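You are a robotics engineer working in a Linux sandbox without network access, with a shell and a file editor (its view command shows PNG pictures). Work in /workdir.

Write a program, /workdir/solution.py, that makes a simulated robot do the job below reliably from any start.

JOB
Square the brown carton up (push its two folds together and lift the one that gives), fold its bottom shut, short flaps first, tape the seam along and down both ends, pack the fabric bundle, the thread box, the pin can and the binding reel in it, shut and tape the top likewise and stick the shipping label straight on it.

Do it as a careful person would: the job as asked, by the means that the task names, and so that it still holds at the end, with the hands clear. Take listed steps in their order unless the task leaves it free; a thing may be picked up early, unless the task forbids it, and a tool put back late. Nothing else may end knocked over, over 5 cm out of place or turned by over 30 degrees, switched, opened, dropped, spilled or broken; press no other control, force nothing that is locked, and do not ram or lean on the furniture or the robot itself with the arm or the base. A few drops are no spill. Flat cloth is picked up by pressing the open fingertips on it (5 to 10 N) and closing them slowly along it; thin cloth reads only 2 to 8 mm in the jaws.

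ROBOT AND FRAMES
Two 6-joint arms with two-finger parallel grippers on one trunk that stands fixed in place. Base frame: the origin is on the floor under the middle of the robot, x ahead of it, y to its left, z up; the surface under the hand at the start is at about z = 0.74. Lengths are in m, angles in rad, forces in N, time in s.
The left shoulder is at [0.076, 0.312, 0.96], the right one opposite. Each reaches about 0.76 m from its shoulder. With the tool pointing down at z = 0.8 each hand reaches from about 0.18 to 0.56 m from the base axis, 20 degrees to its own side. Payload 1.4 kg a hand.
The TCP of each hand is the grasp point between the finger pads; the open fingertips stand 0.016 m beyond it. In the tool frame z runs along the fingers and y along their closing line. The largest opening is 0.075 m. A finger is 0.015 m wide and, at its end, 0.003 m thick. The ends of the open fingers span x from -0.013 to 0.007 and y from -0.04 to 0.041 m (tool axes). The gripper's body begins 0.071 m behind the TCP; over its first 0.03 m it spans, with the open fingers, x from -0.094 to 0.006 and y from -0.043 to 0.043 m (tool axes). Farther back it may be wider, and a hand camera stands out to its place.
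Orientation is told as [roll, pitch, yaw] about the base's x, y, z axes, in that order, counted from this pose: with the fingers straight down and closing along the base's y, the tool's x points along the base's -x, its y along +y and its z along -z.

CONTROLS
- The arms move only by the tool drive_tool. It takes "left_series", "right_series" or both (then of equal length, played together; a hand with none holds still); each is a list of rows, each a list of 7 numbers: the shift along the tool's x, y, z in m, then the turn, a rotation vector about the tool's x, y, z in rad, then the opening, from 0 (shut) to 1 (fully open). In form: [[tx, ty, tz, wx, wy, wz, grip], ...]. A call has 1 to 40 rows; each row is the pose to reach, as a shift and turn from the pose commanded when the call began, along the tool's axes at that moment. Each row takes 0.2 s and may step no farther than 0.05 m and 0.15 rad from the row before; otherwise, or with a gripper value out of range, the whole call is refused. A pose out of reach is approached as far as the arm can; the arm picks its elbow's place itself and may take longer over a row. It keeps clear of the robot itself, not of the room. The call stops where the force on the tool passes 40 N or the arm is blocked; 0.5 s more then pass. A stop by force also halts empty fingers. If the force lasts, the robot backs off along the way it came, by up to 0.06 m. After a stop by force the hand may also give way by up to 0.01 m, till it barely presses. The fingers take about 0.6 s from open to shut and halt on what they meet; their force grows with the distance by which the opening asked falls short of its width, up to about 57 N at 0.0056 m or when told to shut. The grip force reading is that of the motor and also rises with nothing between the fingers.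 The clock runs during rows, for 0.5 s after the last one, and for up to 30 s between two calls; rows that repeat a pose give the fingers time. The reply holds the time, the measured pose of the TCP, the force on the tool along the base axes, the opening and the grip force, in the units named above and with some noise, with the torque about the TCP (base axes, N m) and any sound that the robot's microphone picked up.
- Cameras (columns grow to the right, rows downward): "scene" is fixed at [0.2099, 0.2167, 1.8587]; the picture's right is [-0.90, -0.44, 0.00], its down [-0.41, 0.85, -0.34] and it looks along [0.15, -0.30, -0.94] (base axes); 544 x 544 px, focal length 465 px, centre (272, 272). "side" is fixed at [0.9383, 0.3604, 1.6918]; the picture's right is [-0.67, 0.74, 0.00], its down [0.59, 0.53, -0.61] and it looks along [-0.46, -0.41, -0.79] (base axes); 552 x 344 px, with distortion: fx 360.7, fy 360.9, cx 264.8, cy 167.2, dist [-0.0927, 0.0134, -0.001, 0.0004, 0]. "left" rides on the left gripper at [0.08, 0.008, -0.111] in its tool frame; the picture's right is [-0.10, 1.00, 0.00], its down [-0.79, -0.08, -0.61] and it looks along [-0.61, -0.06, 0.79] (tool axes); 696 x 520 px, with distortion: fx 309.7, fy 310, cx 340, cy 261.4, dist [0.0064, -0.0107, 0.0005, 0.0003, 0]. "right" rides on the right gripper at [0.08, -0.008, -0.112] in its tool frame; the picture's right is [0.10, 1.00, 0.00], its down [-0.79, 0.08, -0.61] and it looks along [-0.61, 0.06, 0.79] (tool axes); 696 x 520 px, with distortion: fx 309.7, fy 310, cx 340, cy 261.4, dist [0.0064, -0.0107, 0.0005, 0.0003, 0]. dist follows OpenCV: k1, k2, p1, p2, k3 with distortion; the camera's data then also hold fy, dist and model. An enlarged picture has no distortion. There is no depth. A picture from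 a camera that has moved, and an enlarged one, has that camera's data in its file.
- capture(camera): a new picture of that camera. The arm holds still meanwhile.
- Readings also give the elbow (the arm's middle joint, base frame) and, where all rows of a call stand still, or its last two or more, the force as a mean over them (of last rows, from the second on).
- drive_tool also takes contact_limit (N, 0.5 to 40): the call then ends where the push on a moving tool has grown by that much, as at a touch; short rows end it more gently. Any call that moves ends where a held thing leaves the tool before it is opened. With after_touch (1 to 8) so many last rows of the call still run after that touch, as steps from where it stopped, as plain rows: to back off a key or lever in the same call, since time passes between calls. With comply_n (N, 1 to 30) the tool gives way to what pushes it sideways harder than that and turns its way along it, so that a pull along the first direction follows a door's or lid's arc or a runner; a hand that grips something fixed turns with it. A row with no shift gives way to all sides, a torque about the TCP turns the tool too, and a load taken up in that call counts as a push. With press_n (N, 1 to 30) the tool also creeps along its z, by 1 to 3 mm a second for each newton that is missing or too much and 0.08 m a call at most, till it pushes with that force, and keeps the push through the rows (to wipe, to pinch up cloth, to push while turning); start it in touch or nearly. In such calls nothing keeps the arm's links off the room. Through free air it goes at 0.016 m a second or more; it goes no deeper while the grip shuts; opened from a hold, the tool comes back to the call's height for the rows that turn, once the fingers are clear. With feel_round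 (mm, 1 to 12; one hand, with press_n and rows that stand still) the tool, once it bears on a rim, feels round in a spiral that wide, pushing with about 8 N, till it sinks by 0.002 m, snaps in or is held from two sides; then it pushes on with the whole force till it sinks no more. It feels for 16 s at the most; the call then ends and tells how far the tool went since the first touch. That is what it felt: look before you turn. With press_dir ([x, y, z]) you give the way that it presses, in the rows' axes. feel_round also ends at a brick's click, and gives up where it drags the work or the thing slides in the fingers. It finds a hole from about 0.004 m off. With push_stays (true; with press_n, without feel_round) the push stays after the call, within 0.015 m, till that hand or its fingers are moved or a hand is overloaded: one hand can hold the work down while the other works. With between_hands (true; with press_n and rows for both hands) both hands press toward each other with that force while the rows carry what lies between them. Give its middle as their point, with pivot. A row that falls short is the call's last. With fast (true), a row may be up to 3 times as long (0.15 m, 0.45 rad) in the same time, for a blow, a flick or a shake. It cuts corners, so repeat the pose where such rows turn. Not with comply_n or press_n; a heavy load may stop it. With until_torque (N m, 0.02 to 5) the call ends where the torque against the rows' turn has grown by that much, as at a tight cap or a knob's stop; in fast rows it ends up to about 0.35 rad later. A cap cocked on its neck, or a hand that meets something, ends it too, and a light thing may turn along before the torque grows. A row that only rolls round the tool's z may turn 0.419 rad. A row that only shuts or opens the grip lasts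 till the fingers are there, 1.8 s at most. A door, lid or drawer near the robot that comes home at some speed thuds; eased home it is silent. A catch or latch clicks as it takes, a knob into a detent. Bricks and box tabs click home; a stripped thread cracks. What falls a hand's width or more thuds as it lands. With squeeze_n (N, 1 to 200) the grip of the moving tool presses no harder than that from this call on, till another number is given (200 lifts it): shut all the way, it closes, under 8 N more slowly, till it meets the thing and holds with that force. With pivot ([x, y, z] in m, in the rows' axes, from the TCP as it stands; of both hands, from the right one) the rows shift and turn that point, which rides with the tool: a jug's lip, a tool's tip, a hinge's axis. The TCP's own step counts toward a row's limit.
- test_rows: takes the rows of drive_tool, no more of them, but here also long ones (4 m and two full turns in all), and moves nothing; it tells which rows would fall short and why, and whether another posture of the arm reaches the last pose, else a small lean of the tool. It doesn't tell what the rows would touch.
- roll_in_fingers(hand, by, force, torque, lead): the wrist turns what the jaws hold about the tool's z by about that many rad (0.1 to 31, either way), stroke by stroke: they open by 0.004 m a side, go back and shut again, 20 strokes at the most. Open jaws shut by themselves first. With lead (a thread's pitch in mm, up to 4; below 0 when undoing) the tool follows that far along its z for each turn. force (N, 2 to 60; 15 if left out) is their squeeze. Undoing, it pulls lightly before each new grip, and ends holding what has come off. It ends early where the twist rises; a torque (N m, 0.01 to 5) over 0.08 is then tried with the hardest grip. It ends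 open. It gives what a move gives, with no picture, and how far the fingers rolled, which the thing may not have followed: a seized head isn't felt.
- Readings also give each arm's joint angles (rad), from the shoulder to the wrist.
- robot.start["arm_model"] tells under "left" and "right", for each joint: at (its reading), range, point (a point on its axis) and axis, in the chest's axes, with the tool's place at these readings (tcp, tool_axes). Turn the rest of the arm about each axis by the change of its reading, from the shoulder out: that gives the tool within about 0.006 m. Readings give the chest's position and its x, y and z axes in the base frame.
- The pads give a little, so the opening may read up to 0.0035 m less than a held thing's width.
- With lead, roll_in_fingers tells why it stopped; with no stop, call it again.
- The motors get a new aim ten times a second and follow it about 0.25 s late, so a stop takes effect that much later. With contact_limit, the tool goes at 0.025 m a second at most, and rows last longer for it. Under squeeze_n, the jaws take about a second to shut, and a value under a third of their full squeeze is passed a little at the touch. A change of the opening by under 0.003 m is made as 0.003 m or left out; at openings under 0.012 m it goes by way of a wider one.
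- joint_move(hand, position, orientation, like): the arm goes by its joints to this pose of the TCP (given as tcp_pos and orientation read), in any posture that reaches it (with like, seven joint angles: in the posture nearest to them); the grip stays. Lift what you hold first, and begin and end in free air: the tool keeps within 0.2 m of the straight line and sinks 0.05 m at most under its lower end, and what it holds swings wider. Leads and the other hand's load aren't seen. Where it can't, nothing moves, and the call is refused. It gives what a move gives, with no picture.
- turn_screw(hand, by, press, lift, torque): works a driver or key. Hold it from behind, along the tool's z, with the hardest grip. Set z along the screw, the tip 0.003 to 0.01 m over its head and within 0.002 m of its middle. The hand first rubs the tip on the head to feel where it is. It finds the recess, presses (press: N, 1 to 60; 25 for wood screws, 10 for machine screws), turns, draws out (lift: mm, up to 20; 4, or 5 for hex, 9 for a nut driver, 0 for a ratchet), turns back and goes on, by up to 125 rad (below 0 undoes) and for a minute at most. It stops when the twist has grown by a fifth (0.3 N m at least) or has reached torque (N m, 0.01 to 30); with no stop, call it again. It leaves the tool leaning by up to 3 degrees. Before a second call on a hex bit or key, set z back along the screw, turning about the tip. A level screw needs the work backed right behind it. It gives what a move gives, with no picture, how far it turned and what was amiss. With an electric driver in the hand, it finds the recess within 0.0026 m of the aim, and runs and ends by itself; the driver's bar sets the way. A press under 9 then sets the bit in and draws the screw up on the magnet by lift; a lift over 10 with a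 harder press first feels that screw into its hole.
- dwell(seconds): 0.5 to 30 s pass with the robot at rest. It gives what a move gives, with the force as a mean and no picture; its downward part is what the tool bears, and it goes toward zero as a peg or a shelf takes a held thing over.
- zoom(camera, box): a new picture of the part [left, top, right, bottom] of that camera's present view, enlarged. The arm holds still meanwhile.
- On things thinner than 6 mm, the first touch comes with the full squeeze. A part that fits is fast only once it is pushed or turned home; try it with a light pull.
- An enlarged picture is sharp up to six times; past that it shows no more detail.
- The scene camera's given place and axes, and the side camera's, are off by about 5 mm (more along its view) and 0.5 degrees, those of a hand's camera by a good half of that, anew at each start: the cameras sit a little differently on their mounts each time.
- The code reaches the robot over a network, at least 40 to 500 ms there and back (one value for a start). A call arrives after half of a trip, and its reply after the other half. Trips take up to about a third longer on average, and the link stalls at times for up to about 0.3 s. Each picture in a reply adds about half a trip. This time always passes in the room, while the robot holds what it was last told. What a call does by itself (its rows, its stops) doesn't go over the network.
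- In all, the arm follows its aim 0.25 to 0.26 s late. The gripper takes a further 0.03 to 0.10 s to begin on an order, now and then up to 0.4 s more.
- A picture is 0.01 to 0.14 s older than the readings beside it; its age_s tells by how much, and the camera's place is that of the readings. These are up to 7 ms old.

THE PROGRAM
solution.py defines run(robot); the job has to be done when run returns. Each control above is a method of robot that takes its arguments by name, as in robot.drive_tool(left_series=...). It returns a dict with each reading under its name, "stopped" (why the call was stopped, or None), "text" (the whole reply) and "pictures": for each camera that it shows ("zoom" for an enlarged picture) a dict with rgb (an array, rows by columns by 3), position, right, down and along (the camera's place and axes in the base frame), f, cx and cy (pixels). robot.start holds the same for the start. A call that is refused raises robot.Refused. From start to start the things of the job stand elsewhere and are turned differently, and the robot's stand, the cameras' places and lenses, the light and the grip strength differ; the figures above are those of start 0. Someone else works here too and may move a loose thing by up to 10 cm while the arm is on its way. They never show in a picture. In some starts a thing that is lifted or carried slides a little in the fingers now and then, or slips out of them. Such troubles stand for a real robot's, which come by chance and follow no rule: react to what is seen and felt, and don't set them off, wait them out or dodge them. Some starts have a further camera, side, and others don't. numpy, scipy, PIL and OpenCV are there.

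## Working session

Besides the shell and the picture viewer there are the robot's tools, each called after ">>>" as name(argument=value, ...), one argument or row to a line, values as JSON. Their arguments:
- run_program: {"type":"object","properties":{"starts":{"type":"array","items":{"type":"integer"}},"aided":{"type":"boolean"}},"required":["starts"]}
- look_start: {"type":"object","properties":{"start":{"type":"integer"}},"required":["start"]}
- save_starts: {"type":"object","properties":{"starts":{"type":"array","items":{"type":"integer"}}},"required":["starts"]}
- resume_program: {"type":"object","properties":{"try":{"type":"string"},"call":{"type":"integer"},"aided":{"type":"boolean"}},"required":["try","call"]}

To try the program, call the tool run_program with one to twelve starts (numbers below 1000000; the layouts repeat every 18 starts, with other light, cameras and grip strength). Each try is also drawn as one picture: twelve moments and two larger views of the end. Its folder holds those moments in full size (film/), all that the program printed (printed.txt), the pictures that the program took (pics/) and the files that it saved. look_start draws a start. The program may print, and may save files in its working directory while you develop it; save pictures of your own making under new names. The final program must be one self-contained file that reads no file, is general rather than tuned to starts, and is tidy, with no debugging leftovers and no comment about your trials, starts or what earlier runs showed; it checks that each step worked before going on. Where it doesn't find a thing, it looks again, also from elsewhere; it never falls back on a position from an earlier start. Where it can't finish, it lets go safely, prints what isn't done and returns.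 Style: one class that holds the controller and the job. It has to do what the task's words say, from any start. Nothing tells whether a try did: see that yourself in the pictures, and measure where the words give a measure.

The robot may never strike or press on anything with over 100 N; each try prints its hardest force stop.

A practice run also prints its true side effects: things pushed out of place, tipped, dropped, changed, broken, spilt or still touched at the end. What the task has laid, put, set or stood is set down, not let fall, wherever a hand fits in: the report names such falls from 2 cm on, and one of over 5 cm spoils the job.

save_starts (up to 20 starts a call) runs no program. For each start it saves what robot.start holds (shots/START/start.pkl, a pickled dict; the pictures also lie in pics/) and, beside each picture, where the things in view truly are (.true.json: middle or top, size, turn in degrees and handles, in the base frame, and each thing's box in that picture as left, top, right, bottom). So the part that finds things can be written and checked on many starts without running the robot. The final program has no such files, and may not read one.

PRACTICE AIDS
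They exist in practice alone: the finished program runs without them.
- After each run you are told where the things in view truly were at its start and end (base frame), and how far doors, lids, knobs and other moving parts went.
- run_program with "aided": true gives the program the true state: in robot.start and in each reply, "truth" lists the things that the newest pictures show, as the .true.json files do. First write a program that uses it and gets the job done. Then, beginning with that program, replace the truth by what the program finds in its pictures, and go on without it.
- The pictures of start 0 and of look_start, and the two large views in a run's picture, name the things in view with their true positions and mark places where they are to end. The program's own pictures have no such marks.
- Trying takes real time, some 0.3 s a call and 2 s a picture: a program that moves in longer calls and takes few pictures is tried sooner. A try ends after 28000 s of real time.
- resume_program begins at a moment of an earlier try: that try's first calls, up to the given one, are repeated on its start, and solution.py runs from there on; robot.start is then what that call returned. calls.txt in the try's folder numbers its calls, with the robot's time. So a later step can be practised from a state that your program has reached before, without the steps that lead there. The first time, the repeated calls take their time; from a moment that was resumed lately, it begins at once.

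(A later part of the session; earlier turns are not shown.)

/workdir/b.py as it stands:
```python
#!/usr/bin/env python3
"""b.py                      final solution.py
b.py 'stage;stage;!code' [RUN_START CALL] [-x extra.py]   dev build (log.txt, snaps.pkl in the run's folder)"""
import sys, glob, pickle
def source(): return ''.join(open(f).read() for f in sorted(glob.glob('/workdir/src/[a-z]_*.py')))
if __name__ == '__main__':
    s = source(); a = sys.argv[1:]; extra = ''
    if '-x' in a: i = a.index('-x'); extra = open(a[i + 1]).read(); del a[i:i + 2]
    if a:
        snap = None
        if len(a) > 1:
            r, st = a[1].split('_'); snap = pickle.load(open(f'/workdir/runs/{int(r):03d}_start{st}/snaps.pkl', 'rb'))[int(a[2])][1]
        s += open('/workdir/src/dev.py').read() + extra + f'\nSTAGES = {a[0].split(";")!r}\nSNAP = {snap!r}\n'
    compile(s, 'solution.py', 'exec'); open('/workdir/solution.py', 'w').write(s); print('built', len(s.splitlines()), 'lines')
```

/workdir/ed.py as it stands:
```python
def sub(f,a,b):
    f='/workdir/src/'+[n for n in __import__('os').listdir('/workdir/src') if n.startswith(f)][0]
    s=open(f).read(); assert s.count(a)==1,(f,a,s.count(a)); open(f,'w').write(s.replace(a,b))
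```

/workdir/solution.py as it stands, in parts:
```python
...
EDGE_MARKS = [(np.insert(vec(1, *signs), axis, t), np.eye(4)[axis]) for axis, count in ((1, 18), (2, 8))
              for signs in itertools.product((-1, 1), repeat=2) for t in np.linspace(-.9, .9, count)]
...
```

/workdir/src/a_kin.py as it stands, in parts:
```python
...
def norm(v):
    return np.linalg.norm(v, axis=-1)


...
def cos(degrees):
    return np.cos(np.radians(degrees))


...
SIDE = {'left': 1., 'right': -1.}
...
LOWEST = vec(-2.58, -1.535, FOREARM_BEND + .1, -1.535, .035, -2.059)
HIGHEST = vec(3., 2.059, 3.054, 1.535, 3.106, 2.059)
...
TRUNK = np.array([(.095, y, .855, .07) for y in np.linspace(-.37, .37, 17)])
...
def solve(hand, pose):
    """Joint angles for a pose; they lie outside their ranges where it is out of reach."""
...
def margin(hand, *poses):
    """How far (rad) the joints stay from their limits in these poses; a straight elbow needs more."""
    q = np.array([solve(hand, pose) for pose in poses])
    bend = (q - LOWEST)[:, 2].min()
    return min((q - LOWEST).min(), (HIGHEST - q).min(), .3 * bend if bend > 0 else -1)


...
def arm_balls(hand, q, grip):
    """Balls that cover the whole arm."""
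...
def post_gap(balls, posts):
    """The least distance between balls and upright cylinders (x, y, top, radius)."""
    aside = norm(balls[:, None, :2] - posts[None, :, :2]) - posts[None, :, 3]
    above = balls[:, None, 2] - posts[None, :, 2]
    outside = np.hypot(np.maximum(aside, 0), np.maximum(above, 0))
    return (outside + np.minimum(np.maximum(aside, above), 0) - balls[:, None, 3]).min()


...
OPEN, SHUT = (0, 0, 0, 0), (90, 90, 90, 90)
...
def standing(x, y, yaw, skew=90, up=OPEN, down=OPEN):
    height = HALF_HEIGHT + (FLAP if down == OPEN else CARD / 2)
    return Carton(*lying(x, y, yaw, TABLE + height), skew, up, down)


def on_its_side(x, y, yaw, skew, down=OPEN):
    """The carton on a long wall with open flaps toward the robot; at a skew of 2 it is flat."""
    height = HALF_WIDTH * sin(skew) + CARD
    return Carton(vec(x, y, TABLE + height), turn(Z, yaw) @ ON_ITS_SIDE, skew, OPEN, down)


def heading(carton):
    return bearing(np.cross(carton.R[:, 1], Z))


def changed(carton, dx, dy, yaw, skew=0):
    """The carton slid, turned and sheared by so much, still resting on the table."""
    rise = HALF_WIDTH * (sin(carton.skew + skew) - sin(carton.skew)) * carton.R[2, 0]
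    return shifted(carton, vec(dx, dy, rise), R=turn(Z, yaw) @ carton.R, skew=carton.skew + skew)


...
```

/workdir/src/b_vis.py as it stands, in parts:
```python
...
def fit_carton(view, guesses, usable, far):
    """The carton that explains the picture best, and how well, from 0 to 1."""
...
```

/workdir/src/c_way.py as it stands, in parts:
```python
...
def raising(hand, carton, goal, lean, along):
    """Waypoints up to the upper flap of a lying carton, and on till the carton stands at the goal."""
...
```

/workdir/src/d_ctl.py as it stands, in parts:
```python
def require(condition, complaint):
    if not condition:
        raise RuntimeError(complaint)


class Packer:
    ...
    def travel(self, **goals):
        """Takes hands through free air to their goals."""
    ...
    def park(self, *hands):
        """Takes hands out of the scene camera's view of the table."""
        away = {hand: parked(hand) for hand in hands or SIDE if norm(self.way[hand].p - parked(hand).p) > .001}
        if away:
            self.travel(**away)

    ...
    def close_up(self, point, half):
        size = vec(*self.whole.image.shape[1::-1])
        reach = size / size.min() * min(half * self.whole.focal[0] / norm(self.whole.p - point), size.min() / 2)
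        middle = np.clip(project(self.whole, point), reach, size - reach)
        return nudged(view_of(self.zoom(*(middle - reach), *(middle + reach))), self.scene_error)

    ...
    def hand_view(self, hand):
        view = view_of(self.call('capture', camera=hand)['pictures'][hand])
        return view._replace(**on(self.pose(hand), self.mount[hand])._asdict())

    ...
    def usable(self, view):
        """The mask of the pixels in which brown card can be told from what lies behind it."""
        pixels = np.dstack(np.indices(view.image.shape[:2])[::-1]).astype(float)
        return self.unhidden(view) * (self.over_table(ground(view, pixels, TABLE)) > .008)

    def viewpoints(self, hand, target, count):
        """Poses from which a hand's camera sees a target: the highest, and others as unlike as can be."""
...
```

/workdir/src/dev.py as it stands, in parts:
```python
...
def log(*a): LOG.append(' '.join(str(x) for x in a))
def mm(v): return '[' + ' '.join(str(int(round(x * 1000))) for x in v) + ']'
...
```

```bash
cd /workdir && export OMP_NUM_THREADS=1 && cat > t_su.py <<'E'
import b, itertools, numpy as np
g={}; exec(b.source(), g); globals().update(g)
rng=np.random.default_rng(0)
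for mode in ('erect','bottom'):
  for by in (-.11,-.1,-.08,-.05,-.02):
    res=[]; bad={}; hands={}
    for i in range(60):
        if mode=='erect':
            sk=rng.uniform(24,44); c=on_its_side(rng.uniform(.43,.5), by+rng.uniform(-.03,.05), rng.uniform(-6,6), sk); goal=standing(.455,by,0,sk+8)
        else:
            c=on_its_side(rng.uniform(.455,.51), by+rng.uniform(-.02,.02), rng.uniform(-6,6), 90, SHUT); goal=standing(.455,by,0,down=SHUT)
        ch=[(h,l,a,raising(h,c,goal,l,a)) for h in ('right','left') for l in (33,22,45) for a in (-.06*cos(goal.skew),0,-.06)]
        def merit(x):
            h,_,_,w=x; free=min(post_gap(arm_balls(h,solve(h,v),.7),TRUNK) for v in w[:2]); return min(margin(h,*w),free*10,.15)
        x=max(ch,key=merit); res.append(merit(x)); hands[x[0],x[1]]=hands.get((x[0],x[1]),0)+1
        if res[-1]<.02:
            k=int(np.argmin([margin(x[0],w) for w in x[3]])); bad[k]=bad.get(k,0)+1
    print(mode,by,np.percentile(res,[0,10,50]).round(3),bad,hands)
E
python3 t_su.py
```

```text
erect -0.11 [-0.351 -0.229 -0.124] {7: 23, 0: 24, 1: 10} {('right', 22): 33, ('right', 33): 17, ('right', 45): 10}
erect -0.1 [-0.487 -0.196 -0.042] {0: 22, 7: 9, 5: 5, 1: 8} {('left', 45): 16, ('right', 33): 24, ('right', 45): 8, ('right', 22): 12}
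erect -0.08 [-0.092 -0.059  0.06 ] {0: 7, 5: 3, 7: 2} {('left', 45): 55, ('right', 33): 3, ('right', 22): 2}
erect -0.05 [-0.087 -0.034  0.082] {0: 10, 7: 2} {('left', 45): 41, ('right', 33): 19}
erect -0.02 [-0.091 -0.017  0.083] {5: 1, 0: 7} {('left', 45): 46, ('right', 45): 5, ('right', 33): 9}
bottom -0.11 [-0.055 -0.002  0.08 ] {0: 11} {('right', 45): 60}
bottom -0.1 [-0.023  0.022  0.119] {0: 6} {('right', 45): 60}
bottom -0.08 [0.024 0.06  0.101] {} {('right', 45): 60}
bottom -0.05 [0.077 0.087 0.087] {} {('left', 45): 40, ('right', 45): 20}
bottom -0.02 [0.064 0.098 0.112] {} {('right', 45): 24, ('left', 45): 36}
```

```bash
cd /workdir && export OMP_NUM_THREADS=1 && grep -H ZONE runs/08*/log.txt | sed 's/runs.08._start//; s/.log.txt: *ZONE//' | awk '{printf "%s | ", $0} NR%3==0{print ""}'; echo; cat > t_su2.py <<'E'
import b, itertools, numpy as np
g={}; exec(b.source(), g); globals().update(g)
np.set_printoptions(precision=2,suppress=True,linewidth=200)
def lim(h,w):
    q=solve(h,w); d=np.minimum(q-LOWEST,HIGHEST-q); j=d.argmin(); return f"j{j+1}{'-' if q[j]-LOWEST[j]<HIGHEST[j]-q[j] else '+'}{d[j]:5.2f}"
for (x,y,by) in ((.451,-.094,-.1),(.435,-.03,-.02),(.435,-.1,-.11)):
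    c=on_its_side(x,y,0,34); goal=standing(.455,by,0,42); print(x,y,by)
    for h in ('right','left'):
        for l in (22,33,45,55):
            for a in (-.045,0):
                w=raising(h,c,goal,l,a); free=min(post_gap(arm_balls(h,solve(h,v),.7),TRUNK) for v in w[:2])
                print(' ',h[0],l,a,' '.join(lim(h,v) for v in w),f'{free:.3f}')
E
python3 t_su2.py
```

```text
0 flat [430 -30] bench [455 -40] edge [0.284 0.12 ] | 3 flat [430 -30] bench [455 -60] edge [0.323 0.25 ] | 4 flat [480 -10] bench [455 -20] edge [0.326 0.12 ] | 
5 flat [480 10] bench [455 -20] edge [ 0.377 -0.09 ] | 6 flat [480 -40] bench [455 -20] edge [ 0.353 -0.07 ] | 8 flat [480 10] bench [455 -20] edge [0.335 0.   ] | 
8 flat [480 10] bench [455 -20] edge [0.335 0.   ] | 10 flat [480 10] bench [455 -20] edge [ 0.362 -0.07 ] | 11 flat [480 10] bench [455 -20] edge [ 0.29 -0.22] | 
12 flat [480 10] bench [455 -20] edge [0.368 0.04 ] | 3 flat [440 -110] bench [455 -60] edge [0.32 0.25] | 5 flat [480 10] bench [455 -20] edge [ 0.377 -0.09 ] | 
5 flat [480 10] bench [455 -20] edge [ 0.377 -0.09 ] | 6 flat [460 -10] bench [455 -20] edge [ 0.353 -0.08 ] | 6 flat [460 -10] bench [455 -20] edge [ 0.353 -0.08 ] | 
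13 flat [470 0] bench [455 -20] edge [0.305 0.14 ] | 14 flat [480 10] bench [455 -20] edge [0.353 0.05 ] | 16 flat [470 -10] bench [455 -20] edge [0.311 0.13 ] | 
17 flat [460 -40] bench [455 -40] edge [0.275 0.17 ] | 21 flat [440 -110] bench [455 -60] edge [0.32 0.25] | 24 flat [460 -10] bench [455 -20] edge [ 0.35 -0.07] | 
19 flat [480 10] bench [455 -20] edge [ 0.269 -0.16 ] | 20 flat [480 -10] bench [455 -20] edge [0.392 0.07 ] | 25 flat [480 10] bench [455 -20] edge [ 0.341 -0.21 ] | 
30 flat [480 10] bench [455 -20] edge [0.368 0.04 ] | 33 flat [450 -100] bench [455 -110] edge [0.29 0.21] | 39 flat [440 -110] bench [455 -60] edge [0.32 0.24] | 
20 flat [480 -10] bench [455 -20] edge [0.392 0.07 ] | 23 flat [480 10] bench [455 -20] edge [ 0.38 -0.09] | 28 flat [480 10] bench [455 -20] edge [ 0.365 -0.07 ] | 
38 flat [480 -10] bench [455 -20] edge [0.392 0.07 ] | 48 flat [480 10] bench [455 -20] edge [0.368 0.04 ] | 51 flat [450 -100] bench [455 -100] edge [0.287 0.21 ] | 

0.451 -0.094 -0.1
  r 22 -0.045 j3+-0.03 j4- 0.02 j3+ 0.24 j6- 0.88 j4+ 0.32 j4+ 0.19 j4+ 0.27 j4+-0.16 0.018
  r 22 0 j4--0.43 j4--0.19 j3+ 0.12 j6- 0.79 j4+ 0.33 j4+ 0.20 j4+ 0.28 j4+-0.11 0.018
  r 33 -0.045 j4--0.53 j4--0.21 j3+ 0.15 j6- 0.82 j4+ 0.45 j4+ 0.32 j4+ 0.40 j4+ 0.05 0.017
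  r 33 0 j4--1.20 j4--0.40 j3+ 0.05 j6- 0.73 j4+ 0.40 j4+ 0.28 j4+ 0.35 j4+-0.00 0.017
  r 45 -0.045 j4--0.85 j4--0.38 j3+ 0.10 j6- 0.77 j4+ 0.56 j4+ 0.45 j4+ 0.52 j4+ 0.17 0.008
  r 45 0 j4--0.94 j4--0.49 j3+ 0.03 j6- 0.66 j4+ 0.47 j4+ 0.35 j4+ 0.42 j4+ 0.05 0.010
  r 55 -0.045 j4--0.67 j4--0.43 j3+ 0.10 j6- 0.75 j5- 0.63 j4+ 0.55 j5- 0.61 j4+ 0.23 0.001
  r 55 0 j4--0.30 j4--0.44 j3+ 0.06 j6- 0.61 j4+ 0.51 j4+ 0.39 j4+ 0.46 j4+ 0.04 0.005
  l 22 -0.045 j5+ 0.68 j5+ 0.78 j5+ 0.87 j3- 0.77 j3--0.01 j3--0.01 j3--0.01 j3--0.01 0.018
  l 22 0 j5+ 0.66 j5+ 0.75 j5+ 0.84 j3- 0.36 j3--0.01 j3--0.01 j3--0.01 j3--0.01 0.018
  l 33 -0.045 j4- 0.52 j4- 0.56 j4- 0.95 j3- 1.02 j3--0.01 j3--0.01 j3--0.01 j3--0.01 0.018
  l 33 0 j4- 0.65 j4- 0.70 j5+ 1.03 j3- 0.76 j3--0.01 j3--0.01 j3--0.01 j3--0.01 0.018
  l 45 -0.045 j4- 0.23 j4- 0.35 j4- 0.72 j6- 1.09 j3- 0.15 j3--0.01 j3--0.01 j3--0.01 0.014
  l 45 0 j4- 0.37 j4- 0.48 j4- 0.82 j3- 1.02 j3--0.01 j3--0.01 j3--0.01 j3--0.01 0.015
  l 55 -0.045 j4- 0.04 j4- 0.20 j4- 0.55 j6- 1.08 j3- 0.61 j3- 0.49 j3- 0.58 j3- 0.60 0.010
  l 55 0 j4- 0.18 j4- 0.33 j4- 0.64 j6- 1.12 j3- 0.28 j3--0.01 j3- 0.22 j3- 0.36 0.012
0.435 -0.03 -0.02
  r 22 -0.045 j3+ 0.18 j4- 0.27 j3+ 0.42 j6- 1.01 j4+ 0.23 j4+-0.01 j4+ 0.15 j4+-0.13 0.006
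  r 22 0 j3+ 0.01 j4- 0.08 j3+ 0.26 j6- 0.94 j4+ 0.30 j4+ 0.15 j4+ 0.24 j4+-0.18 0.006
  r 33 -0.045 j4--0.08 j4- 0.01 j3+ 0.30 j6- 0.96 j4+ 0.46 j4+ 0.32 j4+ 0.41 j4+ 0.05 0.003
  r 33 0 j4--0.44 j4--0.18 j3+ 0.16 j6- 0.89 j4+ 0.46 j4+ 0.34 j4+ 0.41 j4+ 0.07 0.003
  r 45 -0.045 j4--0.53 j4--0.21 j3+ 0.21 j6- 0.92 j4+ 0.67 j4+ 0.56 j4+ 0.63 j4+ 0.33 0.006
  r 45 0 j4--0.96 j4--0.40 j3+ 0.09 j6- 0.85 j4+ 0.62 j4+ 0.51 j4+ 0.58 j4+ 0.25 0.006
  r 55 -0.045 j4--0.72 j4--0.35 j3+ 0.17 j6- 0.91 j5- 0.72 j5- 0.69 j5- 0.69 j4+ 0.50 -0.002
  r 55 0 j4--0.91 j4--0.50 j3+ 0.07 j5- 0.83 j5- 0.67 j5- 0.64 j5- 0.64 j4+ 0.36 -0.001
  l 22 -0.045 j3+ 0.59 j4- 0.61 j3+ 0.81 j4+ 1.09 j3--0.01 j3--0.01 j3--0.01 j4+-0.07 0.005
  l 22 0 j5+ 0.65 j4- 0.75 j5+ 0.85 j3- 0.97 j3--0.01 j3--0.01 j3--0.01 j4+-0.02 0.005
  l 33 -0.045 j4- 0.34 j4- 0.36 j3+ 0.66 j6- 1.04 j3- 0.30 j3--0.01 j3- 0.20 j3--0.01 0.002
  l 33 0 j4- 0.47 j4- 0.50 j3+ 0.85 j6- 1.09 j3--0.01 j3--0.01 j3--0.01 j3--0.01 0.002
  l 45 -0.045 j4- 0.00 j4- 0.14 j3+ 0.54 j6- 1.01 j4+ 0.68 j3- 0.56 j4+ 0.64 j4+ 0.38 0.006
  l 45 0 j4- 0.16 j4- 0.28 j4- 0.67 j6- 1.06 j3- 0.47 j3- 0.29 j3- 0.42 j3- 0.28 0.006
  l 55 -0.045 j4--0.22 j4--0.02 j4- 0.41 j6- 1.01 j5- 0.80 j5- 0.76 j5- 0.76 j4+ 0.65 0.001
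  l 55 0 j4--0.05 j4- 0.12 j4- 0.49 j6- 1.05 j3- 0.77 j3- 0.67 j3- 0.74 j4+ 0.71 0.002
0.435 -0.1 -0.11
  r 22 -0.045 j3+-0.08 j4--0.04 j3+ 0.18 j6- 0.86 j4+ 0.33 j4+ 0.19 j4+ 0.27 j4+-0.14 0.003
  r 22 0 j4--0.75 j4--0.30 j3+ 0.06 j6- 0.77 j4+ 0.32 j4+ 0.20 j4+ 0.27 j4+-0.11 0.003
  r 33 -0.045 j4--0.81 j4--0.31 j3+ 0.09 j6- 0.80 j4+ 0.44 j4+ 0.32 j4+ 0.39 j4+ 0.04 0.003
  r 33 0 j4--1.96 j4--0.56 j3+-0.01 j6- 0.70 j4+ 0.39 j4+ 0.27 j4+ 0.34 j4+-0.02 -0.001
  r 45 -0.045 j4--1.23 j4--0.51 j3+ 0.03 j6- 0.75 j4+ 0.55 j4+ 0.43 j4+ 0.50 j4+ 0.15 0.008
  r 45 0 j4--1.40 j4--0.65 j3+-0.03 j6- 0.63 j4+ 0.44 j4+ 0.33 j4+ 0.40 j4+ 0.02 0.008
  r 55 -0.045 j4--0.91 j4--0.56 j3+ 0.03 j6- 0.72 j5- 0.62 j4+ 0.52 j4+ 0.59 j4+ 0.19 0.001
  r 55 0 j4--0.32 j4--0.57 j3+-0.00 j6- 0.57 j4+ 0.47 j4+ 0.36 j4+ 0.42 j4+-0.00 0.005
  l 22 -0.045 j5+ 0.64 j5+ 0.75 j5+ 0.84 j3- 0.69 j3--0.01 j3--0.01 j3--0.01 j3--0.01 0.003
  l 22 0 j5+ 0.63 j5+ 0.72 j5+ 0.81 j3- 0.20 j3--0.01 j3--0.01 j3--0.01 j3--0.01 0.003
  l 33 -0.045 j4- 0.55 j4- 0.58 j3+ 0.96 j3- 0.97 j3--0.01 j3--0.01 j3--0.01 j3--0.01 0.004
  l 33 0 j4- 0.68 j4- 0.71 j5+ 1.00 j3- 0.69 j3--0.01 j3--0.01 j3--0.01 j3--0.01 0.004
  l 45 -0.045 j4- 0.24 j4- 0.35 j4- 0.72 j6- 1.10 j3--0.01 j3--0.01 j3--0.01 j3--0.01 0.006
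  l 45 0 j4- 0.38 j4- 0.48 j4- 0.82 j3- 0.96 j3--0.01 j3--0.01 j3--0.01 j3--0.01 0.007
  l 55 -0.045 j4- 0.03 j4- 0.20 j4- 0.54 j6- 1.09 j3- 0.55 j3- 0.43 j3- 0.52 j3- 0.56 0.003
  l 55 0 j4- 0.18 j4- 0.33 j4- 0.64 j3- 1.12 j3- 0.13 j3--0.01 j3- 0.04 j3- 0.28 0.005
```

```bash
cd /workdir && for f in runs/08[1-4]*/log.txt; do echo -n "$(echo $f | sed 's/runs.//; s/.log.txt//; s/start//') "; awk '/^== /{s=$2} $2=="stand_up"{n[s]++; if(n[s]%3==2){printf "%s:%s %s %s %s %s %s %s| ", substr(s,1,5), substr($3,1,1), $6,$7,$8,$9, $15,$16}}' $f; echo; done
```

```text
081_10 erect:r e[-1 1 -2] r0 t93 s42| stand:l e[3 0 9] r1 t90 s88| 
081_11 erect:r e[2 2 5] r1 t93 s40| stand:r e[2 0 4] r1 t90 s88| 
081_12 erect:r e[3 -3 9] r1 t92 s43| 
081_3 erect:l e[3 -3 6] r1 t90 s41| stand:r e[1 -1 4] r1 t90 s88| 
081_5 erect:r e[4 4 11] r2 t92 s40| stand:l e[1 -1 8] r1 t90 s88| 
081_6 erect:r e[1 2 8] r1 t92 s45| stand:r e[0 -1 3] r0 t90 s88| 
082_13 erect:l e[0 0 2] r0 t90 s42| stand:l e[2 3 4] r1 t90 s88| 
082_14 erect:r e[2 0 4] r1 t91 s42| stand:r e[-2 -1 0] r0 t89 s88| 
082_16 erect:r e[2 0 4] r1 t92 s44| stand:r e[1 -1 3] r1 t90 s88| 
082_17 erect:r e[2 0 3] r1 t92 s41| stand:l e[1 1 7] r1 t91 s88| 
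082_21 erect:l e[2 1 -1] r0 t90 s42| stand:r e[0 -1 5] r1 t90 s89| 
082_24 erect:r e[1 2 4] r0 t93 s42| stand:l e[3 1 12] r2 t92 s89| 
083_19 erect:r e[2 3 5] r1 t93 s40| stand:r e[4 -2 5] r1 t90 s88| 
083_20 erect:r e[3 -1 6] r1 t91 s43| 
083_25 erect:r e[1 0 3] r0 t90 s42| stand:r e[-1 -3 -3] r1 t90 s88| 
083_30 erect:r e[3 -2 8] r1 t92 s42| stand:l e[2 -4 7] r2 t90 s88| 
083_33 erect:r e[1 2 1] r0 t0 s27| stand:r e[2 0 3] r1 t90 s88| 
083_39 erect:l e[1 1 5] r1 t90 s41| stand:r e[1 -1 4] r1 t90 s89| 
084_20 erect:l e[-1 0 4] r0 t85 s43| stand:r e[4 -2 11] r1 t91 s88| 
084_23 erect:r e[2 1 2] r1 t87 s42| stand:r e[2 -2 7] r1 t90 s89| 
084_28 erect:r e[1 -1 6] r1 t82 s47| stand:l e[3 -1 5] r1 t90 s88| 
084_38 erect:l e[1 -1 6] r1 t84 s44| stand:l e[2 -2 5] r1 t90 s88| 
084_48 erect:l e[4 -2 6] r2 t87 s40| stand:r e[4 -1 10] r1 t90 s88| 
084_51 erect:r e[2 0 4] r1 t84 s44| stand:r e[2 0 4] r1 t91 s88| 
```

```bash
cd /workdir && export OMP_NUM_THREADS=1 && sed -i 's/for l in (33,22,45) for a in (-.06\*cos(goal.skew),0,-.06)/for l in (33,22,45,39,52) for a in (-.06*cos(goal.skew),0,-.025,-.06)/' t_su.py && python3 t_su.py
```

```text
erect -0.11 [-0.122 -0.014  0.071] {5: 7, 0: 5} {('left', 52): 59, ('right', 33): 1}
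erect -0.1 [-0.079  0.023  0.09 ] {5: 3, 0: 1, 7: 2} {('left', 52): 50, ('left', 45): 7, ('right', 33): 1, ('right', 22): 2}
erect -0.08 [-0.087 -0.038  0.088] {5: 3, 7: 3, 0: 5} {('left', 45): 16, ('left', 52): 37, ('right', 22): 3, ('right', 33): 3, ('right', 39): 1}
erect -0.05 [-0.032  0.01   0.09 ] {7: 4, 0: 3} {('left', 45): 17, ('right', 33): 13, ('right', 39): 3, ('left', 52): 18, ('left', 39): 9}
erect -0.02 [-0.06  -0.004  0.107] {7: 4, 0: 4} {('right', 39): 11, ('left', 45): 26, ('right', 45): 4, ('left', 39): 8, ('right', 33): 7, ('left', 52): 4}
bottom -0.11 [0.081 0.081 0.088] {} {('left', 52): 28, ('right', 45): 15, ('right', 52): 17}
bottom -0.1 [0.1   0.1   0.122] {} {('left', 52): 21, ('right', 52): 27, ('right', 45): 12}
bottom -0.08 [0.122 0.128 0.133] {} {('right', 52): 32, ('left', 52): 28}
bottom -0.05 [0.135 0.139 0.147] {} {('right', 52): 41, ('left', 52): 19}
bottom -0.02 [0.128 0.141 0.15 ] {} {('right', 52): 38, ('left', 52): 22}
```

```bash
cd /workdir && export OMP_NUM_THREADS=1 && sed -i "s/for h in ('right','left') for l in (33,22,45,39,52) for a in (-.06\*cos(goal.skew),0,-.025,-.06)/for l in (33,39,45,22,51) for h in ('right','left') for a in (-.06*cos(goal.skew),0,-.06)/; s/free\*10,.15/free*10+.03,.08/; s/hands\[x\[0\],x\[1\]\]=hands.get((x\[0\],x\[1\]),0)+1/k=x[0][0]+str(x[1])+'_%d'%(x[2]*-1000+.5); hands[k[:5]]=hands.get(k[:5],0)+1/" t_su.py && python3 t_su.py
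```

```text
erect -0.11 [-0.115  0.004  0.08 ] {0: 10, 7: 2} {'l51_6': 35, 'l51_4': 15, 'l51_5': 7, 'r33_6': 3}
erect -0.1 [-0.06   0.021  0.08 ] {0: 2, 7: 2, 5: 1} {'l51_4': 27, 'l51_6': 23, 'l51_5': 1, 'r33_6': 1, 'l45_6': 6, 'r22_5': 2}
erect -0.08 [-0.077 -0.008  0.08 ] {5: 5, 0: 4} {'l45_6': 17, 'l51_4': 16, 'l51_0': 5, 'l45_5': 3, 'l51_3': 9, 'l45_4': 6, 'r33_6': 3, 'r39_6': 1}
erect -0.05 [-0.002  0.031  0.08 ] {7: 2, 0: 1} {'l39_6': 8, 'r33_6': 10, 'r39_6': 2, 'l45_6': 5, 'l45_3': 3, 'l45_4': 19, 'l51_0': 4, 'r33_4': 5, 'l39_5': 2, 'r39_4': 1, 'r39_3': 1}
erect -0.02 [-0.034  0.017  0.08 ] {0: 7} {'r39_6': 10, 'l39_4': 6, 'r39_4': 2, 'r39_3': 6, 'l45_0': 8, 'l39_5': 4, 'l51_0': 1, 'l39_6': 7, 'r33_6': 2, 'l45_4': 6, 'r33_4': 4, 'r33_5': 1, 'l45_3': 3}
bottom -0.11 [0.063 0.063 0.08 ] {} {'l51_6': 15, 'r45_6': 23, 'r33_0': 8, 'r39_6': 12, 'r51_6': 1, 'r51_0': 1}
bottom -0.1 [0.08 0.08 0.08] {} {'l51_6': 18, 'r39_0': 10, 'r45_6': 30, 'r45_0': 2}
bottom -0.08 [0.08 0.08 0.08] {} {'r39_0': 16, 'l51_6': 11, 'r45_6': 30, 'r45_0': 2, 'r51_6': 1}
bottom -0.05 [0.08 0.08 0.08] {} {'r45_0': 27, 'l45_6': 32, 'r51_6': 1}
bottom -0.02 [0.08 0.08 0.08] {} {'r45_0': 49, 'l45_6': 7, 'r51_6': 4}
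```

```bash
cd /workdir && export OMP_NUM_THREADS=1 && cp -r src src_084 && python3 - <<'E'
from ed import sub
sub('e', '''            return min(margin(hand, *ways), free * 10, .15)

        hand, ways = max(((hand, raising(hand, self.carton, goal, lean, along)) for hand in ('right', 'left')
                          for lean in (33, 22, 45) for along in (-.06 * cos(goal.skew), 0, -.06)), key=merit)
''', '''            return min(margin(hand, *ways), free * 10 + .03, .08)

        choices = itertools.product((33, 39, 45, 22, 51), ('right', 'left'), (-.06 * cos(goal.skew), 0, -.06))
        hand, ways = max(((hand, raising(hand, self.carton, goal, lean, along)) for lean, hand, along in choices),
                         key=merit)
''')
sub('d', '''        """The carton's pose, from the guess that comes nearest to what the scene camera shows."""
        self.park()
        best = 0
        for turns, far in ((range(-12, 13, 6), .08), (range(-60, 61, 5), .2))[anywhere:]:
            view = self.last_seen['carton'] = self.close_up(guesses[0].p, .2 + far)
            tries = [changed(guess, 0, 0, yaw) for guess in guesses for yaw in turns]
            carton, fit = fit_carton(view, tries, self.usable(view), far)
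            if fit > max(best, .42):
                self.carton, best = carton, fit
            if best > .6:
                break
        require(best, 'the carton does not look as it should')
        return self.carton
''', '''        """The carton's pose, from the guess that comes nearest to what the cameras show."""
        def look(view, turns=range(-60, 61, 5), far=.2):
            nonlocal best
            tries = [changed(guess, 0, 0, yaw) for guess in guesses for yaw in turns]
            carton, fit = fit_carton(view, tries, self.usable(view), far)
            if fit > max(best, .42):
                self.carton, self.last_seen['carton'], best = carton, view, fit

        best, expected = 0, guesses[0].p
        self.park()
        if not anywhere:
            look(self.close_up(expected, .28), range(-12, 13, 6), .08)
        if best < .6:
            look(self.close_up(expected, .4))
        for hand in SIDE:
            if not best and (ways := self.viewpoints(hand, expected, 1)):
                self.travel(**{hand: ways[0]})
                look(self.hand_view(hand))
                self.park()
        require(best, 'the carton does not look as it should')
        return self.carton
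''')
E
cat > x4.py <<'E'
def hv(self):
    c = self.carton
    for hand in SIDE:
        ways = self.viewpoints(hand, c.p, 1)
        if not ways: log('no viewpoint', hand); continue
        self.travel(**{hand: ways[0]}); v = self.hand_view(hand)
        for d in ((0, 0, 0), (.04, -.06, 17), (-.02, .1, -33)):
            g = changed(c, *d); t = time.process_time()
            r, f = fit_carton(v, [changed(g, 0, 0, y) for y in range(-60, 61, 5)], self.usable(v), .2)
            log(N[0], 'HANDFIT', hand, d, mm(r.p - c.p), round(float(heading(r) - heading(c)), 1), round(float(r.skew - c.skew), 1), round(float(f), 2), round(time.process_time() - t))
        self.park()
E
Q=-q python3 dr.py '!job(self,"make_room")' 15 3 0 2; python3 b.py '!job(self,"erect",1,"square");!hv(self);!job(self,"square",1,"fold_short_flaps");!hv(self)' 84_51 119 -x x4.py
```

```text
15: 1082s relocate/pick feeder left 0.011; pick/grip feeder left 0.011; open_carton/push margin left j6 0.035; end_tape/roll arms 0.016
3: 1109s open_carton/push margin left j6 -0.039; stand_up/travel trunk left 0.008; end_tape/roll arms 0.016
0: 1047s end_tape/roll arms 0.017; fetch/pick feeder left 0.010
2: 1075s end_tape/roll arms 0.018
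built 1977 lines
```

>>> resume_program(
  try="084_start51",
  call=119,
  aided=true,
)

```text
start 51: the program ran to its end; ended at 322 s after 30 calls; force stops 0; side effects: none; picture: runs/085_start51/film.png
truly, at the start (base frame, m): brown carton middle [0.459, -0.006, 0.742], turned -102.0 degrees; fabric bundle middle [0.628, 0.018, 0.756], turned 80.0 degrees; brown carton inside top [0.422, 0.002, 0.821], turned -102.0 degrees; thread box middle [0.497, 0.188, 0.755], turned -108.0 degrees; pin can middle [0.3, -0.307, 0.753], turned -102.0 degrees; binding reel middle [0.244, -0.455, 0.757], turned 177.0 degrees; shipping label middle [0.587, 0.174, 0.815], turned -102.0 degrees; brown carton back bottom flap middle [0.345, -0.141, 0.751], turned to 0.0 degrees (shut 90.0, open 0.0); brown carton back wall middle [0.427, -0.158, 0.751], turned to 178.0 degrees (shut 90.0, open 0.0); brown carton back top flap middle [0.508, -0.175, 0.751], turned to 0.0 degrees (shut 90.0, open 0.0); brown carton front bottom flap middle [0.378, 0.012, 0.742], turned to 0.0 degrees (shut 90.0, open 0.0); brown carton left bottom flap middle [0.386, 0.034, 0.748], turned to 0.0 degrees (shut 90.0, open 0.0); brown carton left wall middle [0.464, 0.018, 0.748], turned to 2.0 degrees (shut 90.0, open 0.0); brown carton front top flap middle [0.541, -0.023, 0.742], turned to 0.0 degrees (shut 90.0, open 0.0); brown carton left top flap middle [0.542, 0.001, 0.748], turned to 0.0 degrees (shut 90.0, open 0.0); red tape gun middle [0.508, -0.398, 0.769], turned -2.0 degrees
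truly, at the end (base frame, m): brown carton middle [0.38, -0.105, 0.862], turned -87.0 degrees; fabric bundle middle [0.571, 0.33, 0.756], turned 120.0 degrees; brown carton inside top [0.46, -0.1, 0.9], turned -87.0 degrees; thread box middle [0.461, 0.253, 0.755], turned -100.0 degrees; pin can middle [0.299, -0.313, 0.753], turned -107.0 degrees; binding reel middle [0.244, -0.455, 0.757], turned 177.0 degrees; shipping label middle [0.587, 0.174, 0.815], turned -102.0 degrees; red tape gun middle [0.326, -0.513, 0.769], turned -121.0 degrees
truly, parts that move: brown carton back bottom flap turns from 90 (shut) to 0 (open) degrees: 0 at the start, -7.2 to 0.5 on the way, 0.5 at the end; brown carton back wall turns from 90 (shut) to 0 (open) degrees: 178 at the start, 45 to 178 on the way, 93.5 at the end; brown carton back top flap turns from 90 (shut) to 0 (open) degrees: 0 at the start, -0.2 to 0 on the way, -0.2 at the end; brown carton front bottom flap turns from 90 (shut) to 0 (open) degrees: 0 at the start, -0.1 to 0 on the way, -0.1 at the end; brown carton left bottom flap turns from 90 (shut) to 0 (open) degrees: 0 at the start, 0 to 1.1 on the way, 0.1 at the end; brown carton left wall turns from 90 (shut) to 0 (open) degrees: 2 at the start, 2 to 135 on the way, 86.5 at the end; brown carton front top flap turns from 90 (shut) to 0 (open) degrees: 0 at the start, 0 to 2.3 on the way, 1.2 at the end; brown carton left top flap turns from 90 (shut) to 0 (open) degrees: 0 at the start, -1.3 to 0.1 on the way, -1.3 at the end
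```

```bash
cd /workdir && cut -c1-170 runs/085_start51/log.txt | grep -v " travel "
```

```text
== !job(self,"erect",1,"square") @120
== erect @120
122 stand_up  l[368 -128 830] e[1 -2 2] r0 o52.9 C[456 -98 787] y0 t0 s34  
123 grip  l[369 -131 834] e[3 -4 6] r1 o2.6 C[450 -93 787] y-2 t14 s13 bb-7 
124 stand_up  l[493 -127 959] e[2 -1 2] r1 o2.6 C[444 -106 866] y0 t86 s43  
125 grip  l[493 -127 962] e[1 -1 5] r0 o48.3 C[453 -104 862] y0 t90 s43  
126 stand_up  l[491 -78 999] e[2 -2 2] r0 o48.3 C[453 -104 862] y0 t90 s43  
128   SEEN C[448 -98 862] y0.1 s42.5 up(0, 0, 0, 0) fit 0.75 true C[453 -104 862] y0 t90 s43  0s
== !hv(self) @128
130 HANDFIT left (0, 0, 0) [3 -1 0] -0.1 0.2 0.74 0
130 HANDFIT left (0.04, -0.06, 17) [3 -1 0] -0.0 0.1 0.75 0
130 HANDFIT left (-0.02, 0.1, -33) [3 -1 0] -0.1 0.3 0.74 0
133 HANDFIT right (0, 0, 0) [4 0 0] -0.6 0.4 0.76 0
133 HANDFIT right (0.04, -0.06, 17) [4 0 0] -0.6 0.4 0.76 0
133 HANDFIT right (-0.02, 0.1, -33) [4 0 0] -0.6 0.4 0.76 0
== !job(self,"square",1,"fold_short_flaps") @134
== square @134
136 square  l[440 13 931] e[0 -2 3] r1 o44.8 r[439 -189 927] e[2 2 -1] r0 o45.2 C[452 -104 862] y0 t89 s43  
137 grip  l[440 12 931] e[0 -2 3] r1 o2.6 r[440 -190 927] e[2 1 -2] r0 o2.6 C[454 -105 862] y1 t90 s41  
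138 square  l[396 -10 932] e[-19 0 -1] r6 o2.6 r[434 -216 933] e[16 -2 0] r5 o2.7 C[430 -106 866] y12 t87 s135  
139 square  l[438 4 933] e[-3 1 4] r0 o2.6 r[442 -203 928] e[1 0 0] r1 o2.6 C[458 -104 864] y2 t90 s87  
140 grip  l[440 3 933] e[-2 -1 4] r0 o37.6 r[442 -202 928] e[1 1 0] r1 o37.6 C[460 -105 862] y3 t90 s86  
141 square  l[442 2 997] e[1 -1 -2] r0 o37.6 r[442 -204 998] e[1 -1 0] r0 o37.6 C[460 -105 862] y3 t90 s86  
143   SEEN C[455 -100 862] y3.6 s85.6 up(0, 0, 0, 0) fit 0.77 true C[460 -105 862] y3 t90 s86  1s
== !hv(self) @143
145 HANDFIT left (0, 0, 0) [5 0 0] -0.3 1.0 0.73 0
145 HANDFIT left (0.04, -0.06, 17) [5 0 0] -0.3 1.0 0.73 0
145 HANDFIT left (-0.02, 0.1, -33) [26 1 0] -77.0 -6.6 0.55 0
148 HANDFIT right (0, 0, 0) [3 2 0] -0.0 0.4 0.77 0
148 HANDFIT right (0.04, -0.06, 17) [3 2 0] -0.0 0.4 0.77 0
148 HANDFIT right (-0.02, 0.1, -33) [31 -21 0] -94.1 5.0 0.48 0
== end @149
```

```bash
cd /workdir && export OMP_NUM_THREADS=1 && python3 - <<'E'
from ed import sub
sub('d', '''        def look(view, turns=range(-60, 61, 5), far=.2):''', '''        def look(view, least, turns=range(-60, 61, 5), far=.2):''')
sub('d', 'if fit > max(best, .42):', 'if fit > max(best, least):')
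sub('d', 'look(self.close_up(expected, .28), range(-12, 13, 6), .08)', 'look(self.close_up(expected, .28), FAIR_FIT, range(-12, 13, 6), .08)')
sub('d', '''        if best < .6:
            look(self.close_up(expected, .4))''', '''        if best < GOOD_FIT:
            look(self.close_up(expected, .4), FAIR_FIT)''')
sub('d', 'look(self.hand_view(hand))', 'look(self.hand_view(hand), GOOD_FIT)')
sub('b', '''OPEN_TIPS = np.array([(.007, -.039, .001), (.007, .039, .001)])
EDGE_POINTS, EDGE_RUNS = np.array(EDGE_MARKS).swapaxes(0, 1)
''', '''EDGE_POINTS, EDGE_RUNS = np.array(EDGE_MARKS).swapaxes(0, 1)
OPEN_TIPS = np.array([(.007, -.039, .001), (.007, .039, .001)])
FAIR_FIT, GOOD_FIT = .42, .6
''')
sub('b', '''CORNERS = np.array''', '''# A block is a middle and three half edges; these weights give its corners and points along its edges.
CORNERS = np.array''')
E
python3 b.py && cat > lint.py <<'E'
import ast, re, collections
s=open('solution.py').read(); t=ast.parse(s)
for i,l in enumerate(s.splitlines(),1):
    if len(l)>120 or l!=l.rstrip(): print('LONG',i,len(l),l.strip()[:100])
uses=collections.Counter([n.id for n in ast.walk(t) if isinstance(n,ast.Name) and isinstance(n.ctx,ast.Load)]+[n.attr for n in ast.walk(t) if isinstance(n,ast.Attribute) and isinstance(n.ctx,ast.Load)])
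top=set()
for n in t.body:
    if isinstance(n,ast.Assign):
        for x in ast.walk(n.targets[0]):
            if isinstance(x,ast.Name) and isinstance(x.ctx,ast.Store):
                top.add(x.id)
                if not uses[x.id]: print('UNUSED',x.id)
    if isinstance(n,ast.FunctionDef): top.add(n.name)
for f in ast.walk(t):
    if isinstance(f,ast.FunctionDef):
        if not uses[f.name] and f.name not in('run','__init__'): print('UNUSED def',f.name)
        loads={n.id for n in ast.walk(f) if isinstance(n,ast.Name) and isinstance(n.ctx,ast.Load)}
        st={n.id for n in ast.walk(f) if isinstance(n,ast.Name) and isinstance(n.ctx,ast.Store)}|{a.arg for a in f.args.args}
        for a in st-loads-{'_','self'}: print('UNUSED var',f.name,a)
        for a in st&top: print('SHADOW',f.name,a)
for n in ast.walk(t):
    if isinstance(n,ast.Attribute) and isinstance(n.ctx,ast.Store) and not uses[n.attr]: print('UNUSED attr',n.attr)
print('no doc:',[f.name for c in t.body if isinstance(c,ast.ClassDef) for f in c.body if isinstance(f,ast.FunctionDef) and not ast.get_docstring(f)])
print('no doc:',[f.name for f in t.body if isinstance(f,ast.FunctionDef) and not ast.get_docstring(f)])
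E
python3 lint.py
```

```text
built 1853 lines
LONG 1201 121 self.things[name], self.last_seen[name] = shifted(self.things[name], shift), shifted(self.last_seen[
LONG 1334 121 free = min(free, max(self.comfort(name, spot, later, posts) for later in grasps[::1 + len(grasps) //
LONG 1503 126 gave = any(push(*step) < length - .012 for step in ((.03, 10), (.06, 15), (.09, 20), (.12, 20), (.15
SHADOW post_gap above
SHADOW match_outline run
SHADOW best_shift pad
SHADOW best_shift place
SHADOW lay_on_side upright
no doc: ['__init__', 'call', 'read_joints', 'pose', 'opening', 'tcp', 'rows_needed', 'go', 'grip', 'zoom', 'close_up', 'hand_view', 'best_grasp', 'kept_free', 'make_room', 'slide_carton', 'hold_card', 'pinch_long_flap', 'crease_long_flap', 'release_long_flap', 'fold_near_flap', 'hold_seam', 'tape', 'stand_on_bottom', 'label_spot', 'press_label', 'work']
no doc: ['vec', 'norm', 'unit', 'sin', 'cos', 'bearing', 'rotation', 'rotation_vector', 'turn', 'lying', 'place', 'inverse', 'shifted', 'between', 'base', 'forward', 'ball_gap', 'level_gap', 'standing', 'heading', 'upright', 'sheared', 'carton_posts', 'table_colour', 'view_of', 'project', 'sample', 'plan_of', 'brownness', 'bare', 'disc', 'detect_item', 'detect_gun', 'detect', 'silhouette', 'edge_points', 'misses', 'card_edges', 'parked', 'backed', 'above', 'squaring_pinch', 'long_pinch', 'short_push', 'long_push', 'item_grasps', 'moving_grasps', 'require', 'run']
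```

```bash
cd /workdir && python3 - <<'E'
import glob,re,collections,numpy as np
D=collections.defaultdict(list)
for f in sorted(glob.glob('runs/08[0-4]*/log.txt')):
    step=None;k=0
    for l in open(f):
        if l.startswith('== '): step=l.split()[1].split('(')[0];cnt=collections.Counter();continue
        w=l.split()
        if len(w)>2 and w[1] in('fold_short_flaps','crease_long_flap','press_long_flaps','fold_far_flap','carry_by_flap','hold_seam','press_label','lay_label','take_label'):
            cnt[w[1]]+=1
            for m in re.finditer(r' ([lr])\[[^\]]*\] e\[([^\]]*)\] r(\d+) o([\d.]+)',l):
                D[step,w[1],cnt[w[1]],m[1]].append((np.linalg.norm([int(x) for x in m[2].split()]),float(m[4])))
for k,v in D.items():
    v=np.array(v)
    if len(v)>8: print(*k,len(v),'err',np.percentile(v[:,0],[0,50,100]).round(),'open',v[:,1].min(),v[:,1].max())
E
grep -h "heard" runs/084_start*/log.txt | grep -o "^[0-9]* [a-z_]*\|heard.*" | paste - - | cut -d' ' -f2- | sed 's/ROLLER.*//; s/[0-9.]\+/N/g' | sort | uniq -c | sort -rn | head -20
```

```text
fold_short_flaps fold_short_flaps 1 l 51 err [0. 3. 6.] open 0.4 2.4
fold_short_flaps fold_short_flaps 1 r 51 err [ 1.  4. 11.] open 0.3 2.2
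fold_short_flaps fold_short_flaps 2 l 51 err [ 4.  8. 11.] open 0.3 2.4
fold_short_flaps fold_short_flaps 2 r 51 err [ 5.  8. 11.] open 0.3 2.3
fold_short_flaps fold_short_flaps 3 l 51 err [1. 2. 6.] open 0.4 2.4
fold_short_flaps fold_short_flaps 3 r 51 err [0. 2. 4.] open 0.4 2.6
fold_far_flap fold_far_flap 1 r 51 err [2. 4. 6.] open 74.4 75.1
fold_far_flap fold_far_flap 2 l 51 err [ 8. 14. 19.] open 2.7 3.2
fold_far_flap fold_far_flap 3 r 51 err [ 0.  3. 11.] open 6.4 8.5
fold_far_flap carry_by_flap 1 l 51 err [1. 3. 8.] open 2.4 2.9
fold_far_flap crease_long_flap 1 l 51 err [1. 5. 9.] open 2.4 2.9
fold_far_flap crease_long_flap 2 l 51 err [0. 2. 4.] open 2.3 2.7
fold_near_flap carry_by_flap 1 l 51 err [ 1.  3. 13.] open 2.4 2.8
fold_near_flap crease_long_flap 1 l 51 err [1. 3. 9.] open 2.4 2.9
fold_near_flap crease_long_flap 2 l 51 err [0. 2. 8.] open 2.3 2.7
fold_near_flap carry_by_flap 2 l 51 err [1. 2. 9.] open 2.4 2.9
press_long_flaps press_long_flaps 1 l 51 err [ 7.  9. 14.] open 0.2 2.1
press_long_flaps press_long_flaps 1 r 51 err [ 6.  8. 11.] open 0.6 3.2
press_long_flaps press_long_flaps 2 l 51 err [0. 1. 4.] open 0.4 2.6
press_long_flaps press_long_flaps 2 r 51 err [0. 1. 3.] open 0.6 3.2
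tape hold_seam 1 l 56 err [ 2.  7. 21.] open 72.3 75.0
lay_label take_label 1 l 21 err [0. 2. 4.] open 28.3 31.1
lay_label take_label 2 l 21 err [0. 2. 3.] open 0.0 0.4
lay_label lay_label 1 l 17 err [0. 2. 8.] open 0.0 0.4
lay_label lay_label 2 r 17 err [1. 4. 6.] open 44.4 45.3
lay_label lay_label 3 l 17 err [1. 4. 6.] open 10.9 11.3
lay_label lay_label 4 l 17 err [1. 3. 4.] open 10.9 11.3
lay_label lay_label 5 l 17 err [1. 2. 4.] open 10.9 11.3
lay_label lay_label 5 r 17 err [1. 2. 4.] open 44.6 45.5
press_label press_label 1 r 17 err [ 87.  99. 101.] open 44.6 45.3
press_label press_label 2 r 17 err [ 1. 29. 36.] open 44.6 45.4
press_label press_label 3 r 12 err [1. 2. 3.] open 44.8 45.5
     56 roll	heard: rip  
     10 roll	heard: rip, rip, rip  
      9 roll	heard: snap  
      8 roll	heard: rip, snap, rip  
      7 roll	heard: rip, rip, rip, rip, rip 
      7 roll	heard: rip, rip  
      5 roll	heard: rip, rip, rip, rip 
      3 roll	heard: rip, snap, rip, rip  
      3 roll	heard: rip, snap  
      2 end_tape	heard: rip 
      1 roll	heard: snap, rip  
```

```bash
cd /workdir && for s in 23 48; do awk '/^== /{s=$2; if(s=="tape")print} s=="tape" && ($2=="roll"||$2=="end_tape"||$2=="cut_tape")' runs/084_start$s/log.txt | sed -E 's/ [lr]\[[^]]*\] e\[[^]]*\] r[0-9]+ o[0-9.]+//g; s/C\[[^]]*\] y[-0-9]+ t[0-9]+ s[0-9]+( [a-z]{2}[-0-9]+)*//; s/ROLLER//; s/ +/ /g; s/heard: //' | tr '\n' '|'; echo; echo; done
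```

```text
== tape @166|177 roll [-4 -115 -54]|178 roll rip, rip [-5 -114 -13]|179 roll rip [-1 -92 14]|180 roll rip, rip, rip [-3 -24 11]|181 end_tape |182 end_tape |183 end_tape |184 roll rip, rip, rip, rip, rip |185 roll rip [-3 79 18]|186 roll rip [-1 119 0]|187 roll rip [-3 112 -13]|188 roll rip [-3 111 -61]|189 roll [6 111 -48]|190 roll snap [14 114 -40]|191 roll [-2 147 -57]|192 cut_tape |193 cut_tape |== tape @333|344 roll rip [-4 -115 -56]|345 roll rip, snap, rip, rip [-5 -116 -11]|346 roll [-2 -85 12]|347 roll rip, rip, rip [-4 -24 11]|348 end_tape |349 end_tape |350 end_tape |351 roll rip, rip, rip, rip, rip |352 roll rip [-3 81 17]|353 roll rip [-2 120 -2]|354 roll rip [-3 112 -13]|355 roll rip, snap, rip [-3 112 -61]|356 roll rip, snap [7 112 -48]|357 roll [0 146 -56]|358 cut_tape |359 cut_tape |

== tape @179|190 roll [-3 -118 -53]|191 roll rip, rip [-8 -115 -15]|192 roll [-2 -83 10]|193 roll rip, rip, rip [-6 -22 8]|194 end_tape |195 end_tape |196 end_tape |197 roll rip, rip, rip, rip, rip |198 roll rip [-4 80 18]|199 roll rip [0 122 -3]|200 roll rip [-3 112 -14]|201 roll rip [-2 113 -60]|202 roll snap [3 113 -49]|203 roll [-2 148 -58]|204 cut_tape |205 cut_tape |== tape @330|341 roll rip [-2 -117 -53]|342 roll snap, rip [-4 -117 -10]|343 roll rip [-3 -76 11]|344 roll rip, rip, rip [-7 -19 8]|345 end_tape |346 end_tape |347 end_tape |348 roll rip, rip, rip, rip |349 roll rip [-3 83 17]|350 roll rip [-3 120 -3]|351 roll rip [-3 113 -14]|352 roll rip, snap, rip [-4 113 -61]|353 roll rip, snap [6 113 -48]|354 roll [-1 148 -58]|355 cut_tape |356 cut_tape |

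12:Gripper outline (tool axes): finger = triangle, tip z=+.016 x -.006..+.007; straight edge at x=+.007; slanted edge to x=-.06@z=-.04, x=-.092@z=-.048; finger thickness .003 tip,.008@z=-.012,.025@z=-.045;
50:Runs 046/047 (e22.py, lib1 Gun class): tape pays out ('heard: rip' in reply text) when roller is pressed on end wall with 5.5 N (not with 2.8 N), on top with ~3 N down. Pay-out tension tiny (<1 N). Roller soft: .17 N/mm, z and m coupled; roller touches wall
52:Run 049: tape is laid only where roller presses >=~3 N (short gaps get filled); 'heard: snap' when roller is ~.12 from last stuck point. Last wall needs left brace on far flap: only has clearance at psi -40..-45 (tip u=0,m=.055, z=-Z+.35rad-.4tang, J6 roll 
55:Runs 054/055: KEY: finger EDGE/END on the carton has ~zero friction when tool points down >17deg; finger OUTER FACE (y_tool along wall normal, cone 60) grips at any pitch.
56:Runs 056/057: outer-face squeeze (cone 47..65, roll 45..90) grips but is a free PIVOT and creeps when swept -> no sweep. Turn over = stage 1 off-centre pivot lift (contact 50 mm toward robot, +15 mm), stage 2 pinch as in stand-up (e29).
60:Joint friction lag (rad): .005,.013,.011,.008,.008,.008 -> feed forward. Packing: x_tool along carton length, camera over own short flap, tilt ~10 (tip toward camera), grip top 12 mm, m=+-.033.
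62:CTX6: b.py 'stage;stage;!code' [RUN_START CALL] [-x extra.py] = dev build (src/dev.py writes log.txt + snaps.pkl into the run folder; snapshots at each stage start, keyed by call no.); b.py alone = final. dr.py 'stages' [starts] [-v] = dry run (Q=-q quiet; 
```

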